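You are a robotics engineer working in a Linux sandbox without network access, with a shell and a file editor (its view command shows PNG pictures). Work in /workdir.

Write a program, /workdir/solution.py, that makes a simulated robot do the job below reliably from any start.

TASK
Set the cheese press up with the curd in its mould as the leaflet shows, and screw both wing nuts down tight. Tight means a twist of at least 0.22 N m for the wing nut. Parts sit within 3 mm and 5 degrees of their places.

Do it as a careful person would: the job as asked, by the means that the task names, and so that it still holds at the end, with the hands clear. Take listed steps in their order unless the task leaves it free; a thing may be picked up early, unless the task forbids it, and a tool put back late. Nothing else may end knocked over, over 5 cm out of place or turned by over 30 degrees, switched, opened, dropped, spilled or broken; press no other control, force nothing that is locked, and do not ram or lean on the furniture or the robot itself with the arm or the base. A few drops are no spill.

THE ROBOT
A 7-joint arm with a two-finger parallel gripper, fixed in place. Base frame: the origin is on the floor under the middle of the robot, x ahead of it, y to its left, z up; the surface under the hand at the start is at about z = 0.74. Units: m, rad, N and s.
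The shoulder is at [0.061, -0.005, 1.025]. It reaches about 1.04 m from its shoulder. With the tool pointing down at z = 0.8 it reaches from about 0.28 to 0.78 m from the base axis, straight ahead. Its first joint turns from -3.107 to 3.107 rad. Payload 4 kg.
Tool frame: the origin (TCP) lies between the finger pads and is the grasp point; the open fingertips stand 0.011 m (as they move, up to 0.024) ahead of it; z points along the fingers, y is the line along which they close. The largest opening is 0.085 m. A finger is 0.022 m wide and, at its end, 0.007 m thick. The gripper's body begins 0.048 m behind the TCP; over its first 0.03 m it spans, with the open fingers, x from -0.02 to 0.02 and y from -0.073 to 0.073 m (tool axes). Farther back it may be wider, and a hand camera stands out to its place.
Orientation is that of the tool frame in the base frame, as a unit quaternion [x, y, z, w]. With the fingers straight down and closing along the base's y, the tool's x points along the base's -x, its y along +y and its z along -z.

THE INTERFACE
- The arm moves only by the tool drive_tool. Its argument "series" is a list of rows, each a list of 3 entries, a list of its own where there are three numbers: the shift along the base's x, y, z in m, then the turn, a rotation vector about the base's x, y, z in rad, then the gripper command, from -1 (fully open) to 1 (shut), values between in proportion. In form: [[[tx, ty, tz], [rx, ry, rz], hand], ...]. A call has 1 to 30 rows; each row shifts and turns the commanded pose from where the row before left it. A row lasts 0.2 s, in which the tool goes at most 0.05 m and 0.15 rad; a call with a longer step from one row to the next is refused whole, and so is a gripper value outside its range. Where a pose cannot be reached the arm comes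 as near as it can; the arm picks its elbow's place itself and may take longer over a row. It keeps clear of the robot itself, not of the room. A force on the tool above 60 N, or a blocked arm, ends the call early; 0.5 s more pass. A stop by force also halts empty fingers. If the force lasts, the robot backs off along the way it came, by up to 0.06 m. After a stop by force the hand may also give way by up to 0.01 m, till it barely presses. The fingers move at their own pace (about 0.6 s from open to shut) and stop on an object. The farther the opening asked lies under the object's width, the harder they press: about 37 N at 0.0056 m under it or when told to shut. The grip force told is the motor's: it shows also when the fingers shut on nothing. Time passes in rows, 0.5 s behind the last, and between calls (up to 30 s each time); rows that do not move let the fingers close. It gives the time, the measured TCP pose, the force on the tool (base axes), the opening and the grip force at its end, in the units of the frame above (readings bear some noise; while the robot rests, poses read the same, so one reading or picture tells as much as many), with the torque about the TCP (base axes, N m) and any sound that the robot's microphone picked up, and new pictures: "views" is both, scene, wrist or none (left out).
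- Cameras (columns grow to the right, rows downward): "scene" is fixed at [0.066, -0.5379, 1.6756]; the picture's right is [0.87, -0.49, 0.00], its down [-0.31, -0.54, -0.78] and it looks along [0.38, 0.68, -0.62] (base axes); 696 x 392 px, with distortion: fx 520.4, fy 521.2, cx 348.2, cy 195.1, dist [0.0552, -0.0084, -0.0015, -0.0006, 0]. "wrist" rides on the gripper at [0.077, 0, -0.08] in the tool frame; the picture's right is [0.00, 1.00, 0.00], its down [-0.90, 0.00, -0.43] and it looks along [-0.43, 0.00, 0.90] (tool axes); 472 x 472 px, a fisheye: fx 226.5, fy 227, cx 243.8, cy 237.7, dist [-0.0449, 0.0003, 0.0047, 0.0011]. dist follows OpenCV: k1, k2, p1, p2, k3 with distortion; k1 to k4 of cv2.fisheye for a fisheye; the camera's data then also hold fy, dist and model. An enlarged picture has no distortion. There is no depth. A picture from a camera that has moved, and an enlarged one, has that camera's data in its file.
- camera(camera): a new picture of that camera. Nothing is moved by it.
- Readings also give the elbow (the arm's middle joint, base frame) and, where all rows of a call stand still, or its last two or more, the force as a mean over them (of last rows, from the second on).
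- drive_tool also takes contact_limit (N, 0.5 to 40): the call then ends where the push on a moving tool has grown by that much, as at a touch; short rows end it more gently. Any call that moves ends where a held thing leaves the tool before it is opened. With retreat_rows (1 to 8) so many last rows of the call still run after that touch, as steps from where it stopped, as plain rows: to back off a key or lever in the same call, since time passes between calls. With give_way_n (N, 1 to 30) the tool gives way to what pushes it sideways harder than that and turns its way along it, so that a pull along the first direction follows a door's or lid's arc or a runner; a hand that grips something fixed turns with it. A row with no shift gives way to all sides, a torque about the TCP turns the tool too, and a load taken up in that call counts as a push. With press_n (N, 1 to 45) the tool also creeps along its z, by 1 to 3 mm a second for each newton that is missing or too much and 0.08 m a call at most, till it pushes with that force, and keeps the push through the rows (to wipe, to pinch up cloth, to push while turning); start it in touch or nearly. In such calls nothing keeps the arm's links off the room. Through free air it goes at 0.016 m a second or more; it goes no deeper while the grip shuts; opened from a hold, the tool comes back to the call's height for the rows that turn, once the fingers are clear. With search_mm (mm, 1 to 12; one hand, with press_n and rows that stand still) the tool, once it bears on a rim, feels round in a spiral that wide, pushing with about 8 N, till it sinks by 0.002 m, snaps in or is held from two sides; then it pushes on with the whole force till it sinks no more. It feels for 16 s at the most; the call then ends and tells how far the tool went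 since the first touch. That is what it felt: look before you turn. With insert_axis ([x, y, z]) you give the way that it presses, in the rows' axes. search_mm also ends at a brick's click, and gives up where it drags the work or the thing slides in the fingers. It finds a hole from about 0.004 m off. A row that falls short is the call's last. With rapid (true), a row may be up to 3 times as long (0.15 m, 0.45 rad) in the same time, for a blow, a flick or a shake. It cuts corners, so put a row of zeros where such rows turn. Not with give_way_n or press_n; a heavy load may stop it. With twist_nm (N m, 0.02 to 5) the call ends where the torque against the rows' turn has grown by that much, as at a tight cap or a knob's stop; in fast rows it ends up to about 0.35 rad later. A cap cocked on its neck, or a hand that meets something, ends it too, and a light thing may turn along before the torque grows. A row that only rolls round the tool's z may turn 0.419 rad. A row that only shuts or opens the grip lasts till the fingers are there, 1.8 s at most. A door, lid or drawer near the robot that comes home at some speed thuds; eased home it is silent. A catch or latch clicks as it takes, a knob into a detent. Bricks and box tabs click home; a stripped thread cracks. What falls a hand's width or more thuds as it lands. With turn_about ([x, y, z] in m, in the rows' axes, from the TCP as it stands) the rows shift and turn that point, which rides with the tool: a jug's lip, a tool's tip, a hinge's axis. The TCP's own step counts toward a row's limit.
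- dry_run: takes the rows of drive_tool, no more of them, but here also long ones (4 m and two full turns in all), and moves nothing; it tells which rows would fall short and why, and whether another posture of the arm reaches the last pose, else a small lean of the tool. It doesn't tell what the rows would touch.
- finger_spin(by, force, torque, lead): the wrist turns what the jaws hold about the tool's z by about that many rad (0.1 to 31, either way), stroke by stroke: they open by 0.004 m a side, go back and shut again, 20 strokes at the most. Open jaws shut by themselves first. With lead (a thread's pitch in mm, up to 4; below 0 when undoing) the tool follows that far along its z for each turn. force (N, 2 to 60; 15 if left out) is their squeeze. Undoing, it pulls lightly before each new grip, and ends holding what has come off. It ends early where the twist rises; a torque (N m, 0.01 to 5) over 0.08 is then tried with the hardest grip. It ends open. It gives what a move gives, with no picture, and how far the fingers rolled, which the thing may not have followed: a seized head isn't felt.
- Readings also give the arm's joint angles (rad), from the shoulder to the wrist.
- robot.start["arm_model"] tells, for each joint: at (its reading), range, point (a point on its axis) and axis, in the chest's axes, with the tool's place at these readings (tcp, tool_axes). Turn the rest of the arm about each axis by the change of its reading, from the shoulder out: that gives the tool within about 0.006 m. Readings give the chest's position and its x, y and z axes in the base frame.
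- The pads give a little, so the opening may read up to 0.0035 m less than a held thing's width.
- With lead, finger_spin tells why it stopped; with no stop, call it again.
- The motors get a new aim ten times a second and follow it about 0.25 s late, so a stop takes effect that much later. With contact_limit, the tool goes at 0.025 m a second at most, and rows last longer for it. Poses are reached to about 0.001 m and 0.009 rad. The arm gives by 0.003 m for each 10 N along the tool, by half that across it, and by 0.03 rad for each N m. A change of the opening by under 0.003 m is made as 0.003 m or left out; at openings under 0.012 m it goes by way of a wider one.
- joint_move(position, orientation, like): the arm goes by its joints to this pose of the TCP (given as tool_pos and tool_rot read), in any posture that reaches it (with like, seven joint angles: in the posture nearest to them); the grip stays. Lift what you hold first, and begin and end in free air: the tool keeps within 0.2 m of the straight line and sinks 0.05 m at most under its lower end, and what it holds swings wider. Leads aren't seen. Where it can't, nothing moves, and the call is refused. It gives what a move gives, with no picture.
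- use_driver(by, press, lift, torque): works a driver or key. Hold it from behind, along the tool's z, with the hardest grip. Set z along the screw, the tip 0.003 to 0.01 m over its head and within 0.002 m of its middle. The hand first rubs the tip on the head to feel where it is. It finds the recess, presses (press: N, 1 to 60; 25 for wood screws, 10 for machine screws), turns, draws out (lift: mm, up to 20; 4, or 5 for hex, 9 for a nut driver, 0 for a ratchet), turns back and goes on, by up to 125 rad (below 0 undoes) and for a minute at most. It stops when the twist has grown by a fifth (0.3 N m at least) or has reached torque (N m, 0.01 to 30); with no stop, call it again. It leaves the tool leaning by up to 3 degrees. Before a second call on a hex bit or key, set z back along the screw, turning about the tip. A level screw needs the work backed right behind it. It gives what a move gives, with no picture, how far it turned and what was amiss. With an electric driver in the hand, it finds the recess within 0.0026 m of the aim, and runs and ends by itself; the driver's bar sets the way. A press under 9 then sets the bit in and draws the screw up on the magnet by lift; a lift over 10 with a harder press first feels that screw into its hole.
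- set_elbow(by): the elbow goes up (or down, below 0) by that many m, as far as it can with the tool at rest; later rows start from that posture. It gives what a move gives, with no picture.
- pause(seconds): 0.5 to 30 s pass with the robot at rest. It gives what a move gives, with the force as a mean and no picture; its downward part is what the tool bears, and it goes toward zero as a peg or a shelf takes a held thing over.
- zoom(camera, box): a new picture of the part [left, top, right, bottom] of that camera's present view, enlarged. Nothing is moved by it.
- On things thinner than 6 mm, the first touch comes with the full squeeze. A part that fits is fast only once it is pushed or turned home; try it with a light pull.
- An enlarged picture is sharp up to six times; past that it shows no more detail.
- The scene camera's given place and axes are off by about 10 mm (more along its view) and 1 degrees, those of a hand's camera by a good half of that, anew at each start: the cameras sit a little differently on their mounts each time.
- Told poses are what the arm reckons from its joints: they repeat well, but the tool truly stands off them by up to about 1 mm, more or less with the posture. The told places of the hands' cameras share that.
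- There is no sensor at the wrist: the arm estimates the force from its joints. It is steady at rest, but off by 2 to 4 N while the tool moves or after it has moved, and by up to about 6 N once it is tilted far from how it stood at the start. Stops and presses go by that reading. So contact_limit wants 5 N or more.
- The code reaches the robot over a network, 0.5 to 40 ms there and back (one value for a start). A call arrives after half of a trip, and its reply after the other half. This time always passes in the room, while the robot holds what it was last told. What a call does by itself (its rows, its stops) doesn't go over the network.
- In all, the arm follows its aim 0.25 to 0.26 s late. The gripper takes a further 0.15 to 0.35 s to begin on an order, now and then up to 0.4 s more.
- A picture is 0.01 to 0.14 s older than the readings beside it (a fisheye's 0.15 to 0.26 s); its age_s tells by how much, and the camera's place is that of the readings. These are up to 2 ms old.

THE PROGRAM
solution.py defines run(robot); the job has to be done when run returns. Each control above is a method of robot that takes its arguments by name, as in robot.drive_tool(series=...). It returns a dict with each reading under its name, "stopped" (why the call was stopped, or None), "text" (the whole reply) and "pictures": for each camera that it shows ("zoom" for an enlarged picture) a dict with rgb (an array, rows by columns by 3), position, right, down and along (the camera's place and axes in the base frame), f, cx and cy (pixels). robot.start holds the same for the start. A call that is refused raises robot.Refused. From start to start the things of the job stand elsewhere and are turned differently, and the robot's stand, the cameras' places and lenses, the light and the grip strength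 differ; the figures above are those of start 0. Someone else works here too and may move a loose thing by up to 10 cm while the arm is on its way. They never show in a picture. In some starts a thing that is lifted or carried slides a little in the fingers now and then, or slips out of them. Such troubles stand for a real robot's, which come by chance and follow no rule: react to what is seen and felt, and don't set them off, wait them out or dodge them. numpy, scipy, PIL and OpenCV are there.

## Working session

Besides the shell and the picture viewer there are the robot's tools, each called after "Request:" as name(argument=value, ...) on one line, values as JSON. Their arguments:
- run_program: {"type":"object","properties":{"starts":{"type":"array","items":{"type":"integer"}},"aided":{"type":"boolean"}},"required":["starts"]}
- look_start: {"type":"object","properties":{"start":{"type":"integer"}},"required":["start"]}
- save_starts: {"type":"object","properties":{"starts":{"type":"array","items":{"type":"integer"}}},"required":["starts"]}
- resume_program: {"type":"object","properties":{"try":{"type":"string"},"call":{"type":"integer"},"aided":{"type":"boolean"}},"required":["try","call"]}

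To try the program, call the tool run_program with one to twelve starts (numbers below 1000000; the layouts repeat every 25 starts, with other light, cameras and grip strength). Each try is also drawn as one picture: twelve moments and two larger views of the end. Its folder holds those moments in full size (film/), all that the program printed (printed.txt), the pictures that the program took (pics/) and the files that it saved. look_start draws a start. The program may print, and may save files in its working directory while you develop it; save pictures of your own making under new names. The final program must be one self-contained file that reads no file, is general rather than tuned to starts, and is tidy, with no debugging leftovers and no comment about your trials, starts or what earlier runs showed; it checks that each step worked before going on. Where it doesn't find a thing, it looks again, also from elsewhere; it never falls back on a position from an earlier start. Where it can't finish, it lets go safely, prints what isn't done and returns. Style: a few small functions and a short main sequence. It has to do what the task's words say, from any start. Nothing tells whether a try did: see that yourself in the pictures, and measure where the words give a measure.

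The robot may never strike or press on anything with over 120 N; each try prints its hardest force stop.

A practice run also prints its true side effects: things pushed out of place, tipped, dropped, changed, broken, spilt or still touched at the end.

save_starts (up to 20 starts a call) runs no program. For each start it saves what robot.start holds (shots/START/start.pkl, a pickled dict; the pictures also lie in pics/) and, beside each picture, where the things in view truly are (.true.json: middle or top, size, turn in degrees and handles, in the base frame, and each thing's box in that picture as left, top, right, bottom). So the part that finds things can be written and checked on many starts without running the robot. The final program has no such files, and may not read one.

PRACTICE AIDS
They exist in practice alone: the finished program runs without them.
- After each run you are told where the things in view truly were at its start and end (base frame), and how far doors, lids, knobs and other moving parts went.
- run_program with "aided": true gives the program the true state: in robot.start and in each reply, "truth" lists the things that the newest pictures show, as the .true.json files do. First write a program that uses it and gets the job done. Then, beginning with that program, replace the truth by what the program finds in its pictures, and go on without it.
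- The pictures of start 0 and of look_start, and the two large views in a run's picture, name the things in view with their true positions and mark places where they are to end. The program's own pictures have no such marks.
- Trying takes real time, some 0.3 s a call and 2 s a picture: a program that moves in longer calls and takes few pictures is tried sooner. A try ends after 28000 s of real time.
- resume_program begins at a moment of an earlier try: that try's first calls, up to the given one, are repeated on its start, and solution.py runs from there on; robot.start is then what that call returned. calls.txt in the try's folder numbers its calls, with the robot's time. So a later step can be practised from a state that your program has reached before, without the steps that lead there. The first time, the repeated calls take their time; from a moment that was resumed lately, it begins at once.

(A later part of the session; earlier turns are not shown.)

View /workdir/pics/m.png

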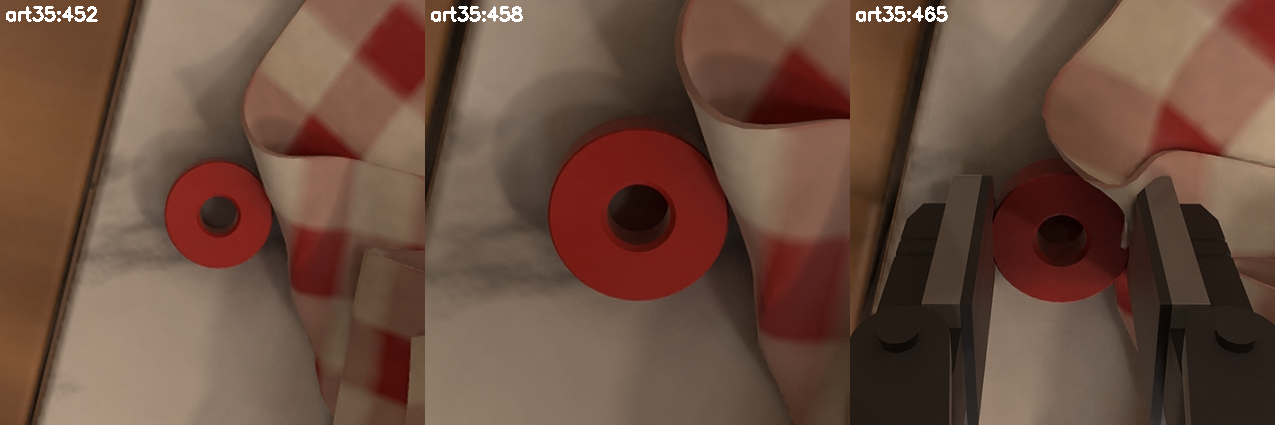

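```bash
cd /workdir && wc -l src/*.py && cat mk.sh mkc.sh && cat src/a_base.py src/b_arm.py src/c_shapes.py
```

```text
  106 src/a_base.py
   94 src/b_arm.py
  147 src/c_shapes.py
   86 src/d_view.py
  112 src/e_fit.py
  366 src/f_find.py
  155 src/g_plan.py
  582 src/h_cell.py
 1648 total
#!/bin/sh
cd /workdir; cat src/[a-y]_*.py dev.py $1 > solution.py; python3 -m py_compile solution.py
#!/bin/sh
# mkc.sh "parts" lean places
cd /workdir; echo "DROPS='$1'; LEAN=${2:-0.9}; PLACES=${3:-[.2,.4,.4]}" > /tmp/c.py; cat chaos.py >> /tmp/c.py; ./mk.sh /tmp/c.py
"""Sets the cheese press up as its leaflet shows and screws both wing nuts down tight.

Poses are 4 x 4 matrices in the base frame. A part's own frame has its origin under its middle
and its z along its axis. Units: m, rad, N.
"""
from collections import namedtuple
from copy import copy

import cv2
import numpy as np
from scipy import fft, ndimage
from scipy.spatial import ConvexHull
from scipy.spatial.distance import cdist
from scipy.spatial.transform import Rotation

TABLE = 0.74
SHOULDER = np.array([0.06, 0.0, 1.025])
UPPER_ARM, FOREARM, HAND_LENGTH = 0.421, 0.314, 0.31
WIDEST = 0.085
X, Y, Z = np.eye(3)
ALL_ROUND = np.radians(np.arange(0, 360, 15))
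inverse = np.linalg.inv


class Trouble(Exception):
    """A step could not be done."""


class Missed(Trouble):
    """A part is not where it should be; the step can be tried again."""


# ---------------------------------------------------------------- geometry

def frame(place=(0, 0, 0), turn=(0, 0, 0)):
    pose = np.eye(4)
    pose[:3, :3] = Rotation.from_rotvec(turn).as_matrix()
    pose[:3, 3] = place
    return pose


def apply(pose, points):
    return np.asarray(points) @ pose[:3, :3].T + pose[:3, 3]


def shifted(pose, by):
    return frame(by) @ pose


def nudged(pose, changes, axes=np.eye(3)):
    """The pose after a shift and a turn about its own origin, both given in those axes."""
    return frame(pose[:3, 3] + axes @ changes[:3], axes @ changes[3:6]) @ frame(-pose[:3, 3]) @ pose


def turn_of(pose):
    return Rotation.from_matrix(pose[:3, :3]).as_rotvec()


def wrap(angle):
    return (angle + np.pi) % (2 * np.pi) - np.pi


def heading(angle):
    return np.array([np.cos(angle), np.sin(angle), 0.0])


def bearing(point):
    """The direction in which the point lies from the shoulder."""
    return np.arctan2(point[1] - SHOULDER[1], point[0] - SHOULDER[0])


def swing(start, end):
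    """The shortest turn that takes one direction to another."""
    axis = np.cross(start, end)
    size = np.linalg.norm(axis)
    return axis / max(size, 1e-9) * np.arctan2(size, np.dot(start, end))


def hand_pose(place, yaw, lean=(0, 0, 0)):
    """Fingers down with the camera toward yaw, then leant by a rotation vector."""
    return frame(place, lean) @ frame(turn=yaw * Z) @ frame(turn=np.pi * X)


def lean_toward(direction, angle):
    return np.cross(-Z, heading(direction)) * angle


def lean_and_yaw(pose):
    lean = swing(-Z, pose[:3, 2])
    side = frame(turn=-lean)[:3, :3] @ pose[:3, 0]
    return lean, np.arctan2(side[1], side[0])


def fingertip(opening):
    """How far the fingertips stand ahead of the TCP; the fingers swing on links."""
    return np.sqrt(0.0572 ** 2 - (opening / 2 - 0.006) ** 2) - 0.0329


def least(choices):
    """The choice whose first entry, its price, is lowest."""
    return min(choices, key=lambda choice: choice[0])


def ranked(matches):
    """The matches by their first entry, the score, from the best down."""
    return sorted(matches, key=lambda match: -match[0])


# ---------------------------------------------------------------- the arm

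def route(start, goal, step=0.04, long_way=False):
    """Poses along a straight line to the goal, turning the short or the long way round."""
    (lean0, yaw0), (lean1, yaw1) = lean_and_yaw(start), lean_and_yaw(goal)
    shift, turn = (goal - start)[:3, 3], wrap(yaw1 - yaw0)
    turn -= long_way * np.copysign(2 * np.pi, turn)
    rows = max(np.linalg.norm(shift) / step, (abs(turn) + np.linalg.norm(lean1 - lean0)) / 0.125)
    return [hand_pose(start[:3, 3] + t * shift, yaw0 + t * turn, lean0 + t * (lean1 - lean0))
            for t in np.linspace(0, 1, int(rows) + 2)[1:]]


def wrist_of(pose):
    return pose[:3, 3] - HAND_LENGTH * pose[:3, 2] - SHOULDER


def pulled_in(pose):
    """The pose, brought as much nearer to the robot as the arm's length asks for."""
    wrist = wrist_of(pose)
    excess = np.hypot(*wrist[:2]) - np.sqrt(0.722 ** 2 - wrist[2] ** 2)
    return shifted(pose, -max(0.0, excess) * heading(np.arctan2(wrist[1], wrist[0])))


def strain(pose):
    """How near the arm, with its elbow up, comes to its limits at this pose; 0 is at ease."""
    wrist = wrist_of(pose)
    stretch, out = np.linalg.norm(wrist), heading(np.arctan2(wrist[1], wrist[0]))
    drop = np.arccos(np.clip((FOREARM ** 2 + stretch ** 2 - UPPER_ARM ** 2) / (2 * FOREARM * stretch), -1, 1))
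    slope = np.arcsin(wrist[2] / stretch) - drop
    forearm = np.cos(slope) * out + np.sin(slope) * Z
    hinge = swing(forearm, pose[:3, 2])
    bend = np.linalg.norm(hinge)
    twist = np.arccos(np.clip(hinge @ np.cross(Z, out) / (bend + 1e-9), -1, 1))
    roll = np.arctan2(pose[:3, 0] @ hinge, pose[:3, 0] @ np.cross(pose[:3, 2], hinge))
    excess = [(stretch - 0.7) / 0.015, (stretch - 0.726) / 0.001, (0.33 - stretch) / 0.02,
              (0.5 - bend) / 0.2, (bend - 1.75) / 0.1, (twist - 2.0) / 0.3, (abs(roll) - 2.2) / 0.25]
    return (np.maximum(excess, 0) ** 2).sum()


class Arm:
    """Drives the tool and keeps track of the pose and the opening that were asked for."""

    def __init__(self, robot):
        self.robot = robot
        self.reading = robot.start
        self.aim = self.pose
        self.opening = WIDEST

    @property
    def pose(self):
        return frame(self.reading["tool_pos"], Rotation.from_quat(self.reading["tool_rot"]).as_rotvec())

    def follow(self, poses, **limits):
        """Runs through the poses; returns why it ended early, or None."""
        hand = float(np.clip(1 - 2 * self.opening / WIDEST, -1, 1))
        for first in range(0, len(poses), 30):
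            rows = []
            for pose in poses[first:first + 30]:
                rows.append([list((pose - self.aim)[:3, 3]), list(turn_of(pose @ inverse(self.aim))), hand])
                self.aim = pose
            self.reading = self.robot.drive_tool(series=rows, **limits)
            why = self.reading["stopped"] or ("out of reach" if "out of reach" in self.reading["text"] else None)
            if why:
                self.aim = self.pose
                return why
            lag = np.r_[(self.pose - self.aim)[:3, 3], turn_of(self.pose @ inverse(self.aim))]
            self.aim = nudged(self.aim, 0.3 * lag)
        return None

    def move(self, goal, step=0.04, **limits):
        return self.follow(route(self.aim, goal, step), **limits)

    def jump(self, goal):
        """Goes by the joints to a pose in free air, with the elbow up; returns whether it could."""
        direction = bearing(goal[:3, 3])
        like = [direction, 0.4, 0, 1.5, 0, 1.1, wrap(lean_and_yaw(goal)[1] - direction)]
        try:
            self.reading = self.robot.joint_move(position=list(goal[:3, 3]), like=like,
                                                 orientation=list(Rotation.from_matrix(goal[:3, :3]).as_quat()))
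        except self.robot.Refused:
            return False
        self.aim = self.pose
        return True

    def grip(self, opening):
        self.opening = opening
        self.follow([self.aim])
        return self.reading["width"]

    def rest(self, seconds=0.5):
        self.reading = self.robot.pause(seconds=seconds)
        return self.reading


# ---------------------------------------------------------------- shapes

def segment(start, end):
    """Points along a straight edge, each with the edge's direction."""
    way = np.subtract(end, start)
    count = int(np.clip(np.linalg.norm(way) / 0.002, 3, 30))
    return np.c_[start + np.outer((np.arange(count) + 0.5) / count, way), np.tile(way / np.linalg.norm(way), (count, 1))]


def circle(radius, height, x=0.0):
    angles = np.linspace(0, 2 * np.pi, int(np.clip(radius * 3200, 20, 80)), endpoint=False)
    cos, sin = np.cos(angles), np.sin(angles)
    return np.c_[x + radius * cos, radius * sin, np.full(len(cos), height), -sin, cos, 0 * cos]


class Tube:
    """An upright cylinder, hollow where it has a bore, and wider at the top by its flare."""

    def __init__(self, radius, low, high, bore=0.0, x=0.0, flare=0.0):
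        self.radius, self.low, self.high, self.bore, self.x, self.flare = radius, low, high, bore, x, flare

    def distance(self, points):
        up = points[..., 2]
        out = np.hypot(points[..., 0] - self.x, points[..., 1]) - self.flare * (up - self.low) / (self.high - self.low)
        wall = np.maximum(out - self.radius, self.bore - out) if self.bore else out - self.radius
        return np.maximum(wall, np.maximum(self.low - up, up - self.high))

    def edges(self, eye):
        """Its rims, and its two flanks as seen from the eye."""
        rims = [circle(radius + more, height, self.x) for radius in (self.radius, self.bore) if radius
                for height, more in ((self.low, 0), (self.high, self.flare))]
        toward = np.arctan2(eye[1], eye[0] - self.x)
        aside = np.arccos(self.radius / max(self.radius, np.hypot(eye[1], eye[0] - self.x)))
        feet = [self.x * X + self.radius * heading(toward + side * aside) for side in (-1, 1) if not self.flare]
        return np.vstack(rims + [segment(foot + self.low * Z, foot + self.high * Z) for foot in feet])


class Hoop:
    """A level ring of round section: a rolled rim."""

    def __init__(self, radius, height, section):
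        self.radius, self.height, self.section = radius, height, section

    def distance(self, points):
        return np.hypot(np.hypot(points[..., 0], points[..., 1]) - self.radius, points[..., 2] - self.height) - self.section

    def edges(self, eye):
        core = circle(self.radius, self.height)
        aside = np.cross(core[:, 3:], eye - core[:, :3])
        aside = np.c_[self.section * aside / np.linalg.norm(aside, axis=1, keepdims=True), 0 * aside]
        return np.vstack([core - aside, core + aside])


class Prism:
    """A convex outline, drawn out between two levels of a frame of its own."""

    def __init__(self, outline, low, high, pose=np.eye(4)):
        self.rings = [apply(pose, np.c_[outline, np.full(len(outline), level)]) for level in (low, high)]
        self.faces = np.unique(ConvexHull(np.vstack(self.rings)).equations.round(6), axis=0)

    def distance(self, points):
        return (points @ self.faces[:, :3].T + self.faces[:, 3]).max(axis=-1)

    def edges(self, eye):
        sides = [segment(ring[k - 1], ring[k]) for ring in self.rings for k in range(len(ring))]
        return np.vstack(sides + [segment(*ends) for ends in zip(*self.rings)])


class Placed:
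    """A solid that stands at a pose within a larger shape."""

    def __init__(self, solid, pose):
        self.solid, self.pose, self.back = solid, pose, inverse(pose)

    def distance(self, points):
        return self.solid.distance(apply(self.back, points))

    def edges(self, eye):
        edges = self.solid.edges(apply(self.back, eye))
        return np.c_[apply(self.pose, edges[:, :3]), edges[:, 3:] @ self.pose[:3, :3].T]


def block(xs, ys, zs):
    return Prism([(xs[0], ys[0]), (xs[1], ys[0]), (xs[1], ys[1]), (xs[0], ys[1])], *zs)


def distance(shape, pose, points):
    """How far the points lie outside a shape that stands at that pose."""
    local = apply(inverse(pose), points)
    return np.min([solid.distance(local) for solid in shape], axis=0)


def points_on(solid):
    return np.vstack([solid.edges(eye)[:, :3] for eye in (X, Y)])[::2]


def corners_of(prisms):
    return np.vstack([ring for prism in prisms for ring in prism.rings])


def over_the_table(pose, points):
    """How high the lowest of these points stands at that pose."""
    return apply(pose, points)[:, 2].min() - TABLE


def hand_shape(opening, shorter=0.0):
    half, tip = opening / 2, fingertip(opening)
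    fingers = [solid for side in (-1, 1) for solid in (
        block((-0.011, 0.011), (side * half, side * (half + 0.007)), (tip - 0.038, tip - shorter)),
        block((-0.007, 0.007), (side * half, side * (half + 0.015)), (tip - 0.038, tip - 0.009)),
        Prism([(side * (half + 0.003), tip - 0.038), (side * (half + 0.024), tip - 0.038), (side * 0.073, -0.06),
               (side * 0.06, -0.085), (side * 0.005, -0.085)], -0.017, 0.017, frame(turn=np.ones(3) * 2 * np.pi / 3 ** 1.5)))]
    return fingers + [block((-0.038, 0.038), (-0.04, 0.04), (-0.085, -0.06))]


def pad_sides(opening):
    """The light side of each finger pad, which faces the hand camera."""
    half, tip = opening / 2, fingertip(opening)
    return [block((0.0108, 0.011), (side * (half + 0.00155), side * (half + 0.0066)), (tip - 0.0378, tip - 0.004)) for side in (-1, 1)]


WRIST = [block((-0.043, 0.043), (-0.046, 0.046), (-0.25, -0.08)),
         block((-0.06, 0.06), (-0.06, 0.06), (-0.37, -0.25)),
         block((0.04, 0.106), (-0.019, 0.019), (-0.12, -0.071)),
         block((-0.066, -0.035), (-0.023, 0.023), (-0.13, -0.085)),
         block((0.03, 0.081), (-0.049, 0.049), (-0.186, -0.14))]

POST_X, POST_TOP = 0.072, 0.152
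WING = np.array([(0.0087, 0.0035), (0.0207, 0.0095), (0.0207, 0.022), (0.0125, 0.023), (0.008, 0.012)])
SHAPES = {
    "base": [block((-0.0947, 0.0947), (-0.0617, 0.0617), (0.003, 0.022)), Tube(0.038, 0.022, 0.025, bore=0.0351)]
    + [Tube(radius, low, high, x=x) for x in (-POST_X, POST_X)
       for radius, low, high in ((0.009, 0.022, 0.026), (0.0069, 0.026, 0.115), (0.0036, 0.115, POST_TOP))],
    "dish": [Hoop(0.053, 0.0203, 0.0017), Hoop(0.0315, 0.0076, 0.0016), Tube(0.046, 0.0045, 0.0073),
             Tube(0.0465, 0.004, 0.02, bore=0.0445, flare=0.0075)],
    "mould": [Hoop(0.0278, 0.061, 0.001), Tube(0.0285, 0, 0.061, bore=0.0269)],
    "curd": [Tube(0.0244, 0.001, 0.037)],
    "follower": [Tube(0.0251, 0, 0.012), Tube(0.009, 0.012, 0.035), Tube(0.0076, 0.035, 0.0363)],
    "pusher": [Tube(0.0197, 0, 0.036)],
    "bar": [block((-0.092, 0.092), (-0.015, 0.015), (0, 0.018))] + [Tube(0.0047, 0, 0.018, x=x) for x in (-POST_X, POST_X)],
    "washer": [Tube(0.0129, 0, 0.008, bore=0.0047)],
    "nut": [Tube(0.00875, 0, 0.012, bore=0.004)]
    + [Prism(WING * (side, 1), -0.002, 0.002, frame(turn=np.pi / 2 * X)) for side in (-1, 1)],
    "board": [Tube(0.043, 0, 0.008)],
}
```

```bash
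cd /workdir && cat src/d_view.py src/e_fit.py
```

```text
# ---------------------------------------------------------------- pictures

FAINT = 0.02
BOOST = np.array([[-1, 2, -1], [1, 0, -1], [1, 1, 1]]).T / np.sqrt([6, 2, 3]) * [3, 1.5, 0.9]
TONES = np.float32([[-1, 1, 0], [2, 0, 1], [-1, -1, 0]])


def sample(image, pixels):
    if not pixels.size:
        return np.zeros(pixels.shape[:-1] + image.shape[2:])
    flat = np.clip(pixels, -9, 9999).astype(np.float32).reshape(-1, pixels.shape[-2], 2)
    return cv2.remap(image, flat, None, cv2.INTER_LINEAR).reshape(pixels.shape[:-1] + image.shape[2:])


def lens_of(picture):
    return np.array([[picture["f"], 0, picture["cx"]], [0, picture["fy"], picture["cy"]], [0, 0, 1]]), np.array(picture["dist"])


def told_camera(picture):
    axes = np.array([picture["right"], picture["down"], picture["along"]]).T
    return frame(picture["position"], Rotation.from_matrix(axes).as_rotvec())


class View:
    """An enlarged picture of the hand camera, with the hand's pose and opening at that moment."""

    def __init__(self, picture, offset, tool, opening):
        self.told, self.tool, self.opening = told_camera(picture), tool, opening
        self.camera = self.told @ offset
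        self.focal, self.centre = picture["f"], np.array([picture["cx"], picture["cy"]])
        colour = cv2.GaussianBlur(picture["rgb"].astype(np.float32), (0, 0), 0.9) + 25
        self.tone, self.level = np.log(colour) @ TONES, cv2.GaussianBlur(colour, (0, 0), 3)
        self.slopes = [cv2.Sobel(colour, -1, *order, scale=1 / 8) for order in ((1, 0), (0, 1))]
        self.clear = np.pad(np.ones(np.subtract(self.tone.shape[:2], 2), np.float32), 1)
        for solid in hand_shape(opening, shorter=0.0045):
            outline = cv2.convexHull(self.pixels(apply(self.tool, corners_of([solid]))).astype(np.int32))
            cv2.fillConvexPoly(self.clear, outline, 0)
        self.clear = cv2.erode(self.clear, np.ones((7, 7)))
        self.raw = picture

    def pixels(self, points):
        rays = (points - self.camera[:3, 3]) @ self.camera[:3, :3]
        return self.focal * rays[..., :2] / np.maximum(rays[..., 2:], 0.005) + self.centre

    def shows(self, points):
        return sample(self.clear, self.pixels(points)) > 0.99

    def contrast(self, pixels, across, offsets=0):
        """How fast the colour changes in those directions, at or beside those pixels."""
        slope = sum(sample(self.slopes[k], pixels + offsets) * across[..., k:k + 1] for k in (0, 1))
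        return np.linalg.norm(slope / (sample(self.level, pixels) + 1e-6) @ BOOST, axis=-1)


class Eye:
    """The hand camera, with its offset from where it is told to be once that is measured."""

    def __init__(self, robot, arm):
        self.robot, self.arm = robot, arm
        self.lens = robot.start["pictures"]["wrist"]
        self.mount, self.offset = inverse(arm.pose) @ told_camera(self.lens), np.eye(4)

    def whole(self):
        self.arm.rest()
        return self.robot.camera(camera="wrist")["pictures"]["wrist"]

    def zoom(self, middle, half):
        """An enlarged picture of a square that is given by the slopes of its rays."""
        corners = np.clip(middle + half * np.array([[-1, -1], [1, -1], [1, 1], [-1, 1]]), -2, 2)
        u, v = cv2.fisheye.distortPoints(corners[None].astype(float), *lens_of(self.lens))[0].T
        box = np.clip([max(u[0], u[3]), max(v[0], v[1]), min(u[1], u[2]), min(v[2], v[3])], 0, len(self.lens["rgb"]) - 1)
        self.arm.rest()
        picture = self.robot.zoom(camera="wrist", box=[int(edge) for edge in box])["pictures"]["zoom"]
        return View(picture, self.offset, self.arm.pose, self.arm.reading["width"])

    def look(self, point, radius):
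        """An enlarged picture of a ball of that radius round the point."""
        ray = apply(inverse(self.arm.pose @ self.mount @ self.offset), point)
        return self.zoom(ray[:2] / ray[2], max(0.15, radius * np.linalg.norm(ray) / ray[2] ** 2))

    def look_at_fingers(self, opening):
        self.arm.grip(opening)
        view = self.look(self.arm.pose[:3, 3], opening / 2 + 0.02)
        view.clear[3:-3, 3:-3] = 1
        return view


# ---------------------------------------------------------------- fitting shapes to pictures

def sight_lines(points, eye, length):
    ways = (eye - points) / np.linalg.norm(eye - points, axis=1, keepdims=True)
    return points[:, None] + ways[:, None] * np.r_[0.001:0.02:0.0015, 0.02:length:0.003][:, None]


def own_edges(shape, pose, eye):
    """The shape's edge points, in its own frame, that it does not itself hide from the eye."""
    eye = apply(inverse(pose), eye)
    edges = np.vstack([solid.edges(eye) for solid in shape])
    return edges[distance(shape, np.eye(4), sight_lines(edges[:, :3], eye, 0.13)).min(axis=1) > -0.0002]


def in_sight(points, view, others):
    """Which of the points are in the picture, behind neither the hand nor the other parts."""
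    seen = view.shows(points)
    for other in others:
        lines = sight_lines(points[seen], view.camera[:3, 3], max(0.13, other.place[2] + other.size - points[:, 2].min()))
        if cdist([other.place], lines.reshape(-1, 3)).min(initial=1) < other.size + 0.01:
            seen[seen] = distance(other.shape, other.pose, lines).min(axis=1) > -0.0002
    return seen


def visible_edges(shape, pose, view, others=()):
    edges = own_edges(shape, pose, view.camera[:3, 3])
    return edges[in_sight(apply(pose, edges[:, :3]), view, others)]


def drawn(edges, pose, view):
    """Where edge points fall in the picture, the directions across them, and their pixels to the metre."""
    points = apply(pose, edges[:, :3])
    pixels = view.pixels(points)
    along = view.pixels(apply(pose, edges[:, :3] + 1e-4 * edges[:, 3:])) - pixels
    across = along[:, ::-1] * [1, -1] / (np.linalg.norm(along, axis=1, keepdims=True) + 1e-9)
    return pixels, across, view.focal / apply(inverse(view.camera), points)[:, 2]


def nearest_edges(edges, pose, view, reach):
    """For each edge point: the picture's edge next to it, the direction across, and how much it counts."""
    pixels, across, scale = drawn(edges, pose, view)
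    steps = np.linspace(-2.5, 2.5, 51)
    spans = across * np.maximum(reach * scale, 1.0)[:, None]
    profile = view.contrast(pixels[:, None], across[:, None], spans[:, None] * steps[:, None])
    profile = np.sqrt(ndimage.gaussian_filter1d(profile ** 2, 4, axis=1))
    left, middle, right = profile[:, :-2], profile[:, 1:-1], profile[:, 2:]
    merit = middle * np.exp(-steps[1:-1] ** 2) * (middle > left) * (middle >= right)
    best = np.arange(len(edges)), merit.argmax(axis=1)
    fine = 0.05 * (left[best] - right[best]) / np.minimum(left[best] - 2 * middle[best] + right[best], -1e-9)
    found = pixels + spans * (steps[1:-1][best[1]] + np.clip(fine, -0.05, 0.05))[:, None]
    return found, across / np.linalg.norm(spans, axis=1, keepdims=True), merit[best] / (merit[best] + FAINT)


def adjust(scene, spread, reaches, others=()):
    """Finds the small changes, each of about its spread, that lay drawn edges on those seen.

    scene(changes) gives a shape, its pose and the view for each picture; it may also move the views' cameras.
    """
    spread = np.asarray(spread, float)
    changes = np.zeros(len(spread))
    for reach in reaches:
        edges = [visible_edges(*shown, others) for shown in scene(changes * spread)]

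        def pixels(trial):
            return np.vstack([view.pixels(apply(pose, some[:, :3])) for (_, pose, view), some in zip(scene(trial * spread), edges)])

        for _ in range(4):
            slopes, now = np.array([pixels(changes + step) for step in 0.01 * np.eye(len(spread))]), pixels(changes)
            seen = [nearest_edges(some, pose, view, reach) for (_, pose, view), some in zip(scene(changes * spread), edges)]
            found, across, weight = (np.concatenate(column) for column in zip(*seen))
            gaps, slopes = ((found - now) * across).sum(axis=1), ((slopes - now) / 0.01 * across).sum(axis=2)
            weight = weight / (1 + (gaps / 0.6) ** 2)
            changes += np.linalg.solve(slopes * weight @ slopes.T + np.eye(len(spread)), slopes @ (weight * gaps) - changes)
    return changes * spread


def fitted(shape, guess, views, spread, reaches, others=(), axes=np.eye(3)):
    """The pose near the guess at which the shape's edges lie on those seen."""
    def scene(changes):
        pose = nudged(guess, changes, axes)
        return [(shape, pose, view) for view in views]

    return nudged(guess, adjust(scene, spread, reaches, others), axes)


def outline_marks(shape, pose, views, others):
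    """How well the pictures show an edge at each edge point, up to 1, and how much outline the point stands for."""
    marks, shares = [], []
    for view in views:
        pixels, across, scale = drawn(visible_edges(shape, pose, view, others), pose, view)
        crossing, running = view.contrast(pixels, across) ** 2, view.contrast(pixels, across[:, ::-1] * [1, -1]) ** 2
        marks.extend((crossing - running) / (crossing + running + FAINT ** 2))
        shares.extend(1 / np.exp(-(cdist(pixels, pixels) / (0.0015 * scale)) ** 2).sum(axis=0))
    return np.array(marks), np.array(shares)


def agreement(shape, pose, views, others=()):
    """How well the shape's edges show in the pictures, from 0 to 1."""
    marks, shares = outline_marks(shape, pose, views, others)
    return marks @ shares / max(shares.sum(), 20)


def best_fit(shape, guesses, views, spread, reach, others=(), axes=np.eye(3)):
    """Fits the shape from each guess, and keeps the pose that explains most outline, less that guess's doubt."""
    fits = []
    for doubt, guess in guesses:
        pose = fitted(shape, guess, views, spread, np.geomspace(reach, 0.0005, 4), others, axes)
        marks, shares = outline_marks(shape, pose, views, others)
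        fits.append(((marks - 0.2 - doubt) @ shares, pose))
    return ranked(fits)[0][1]
```

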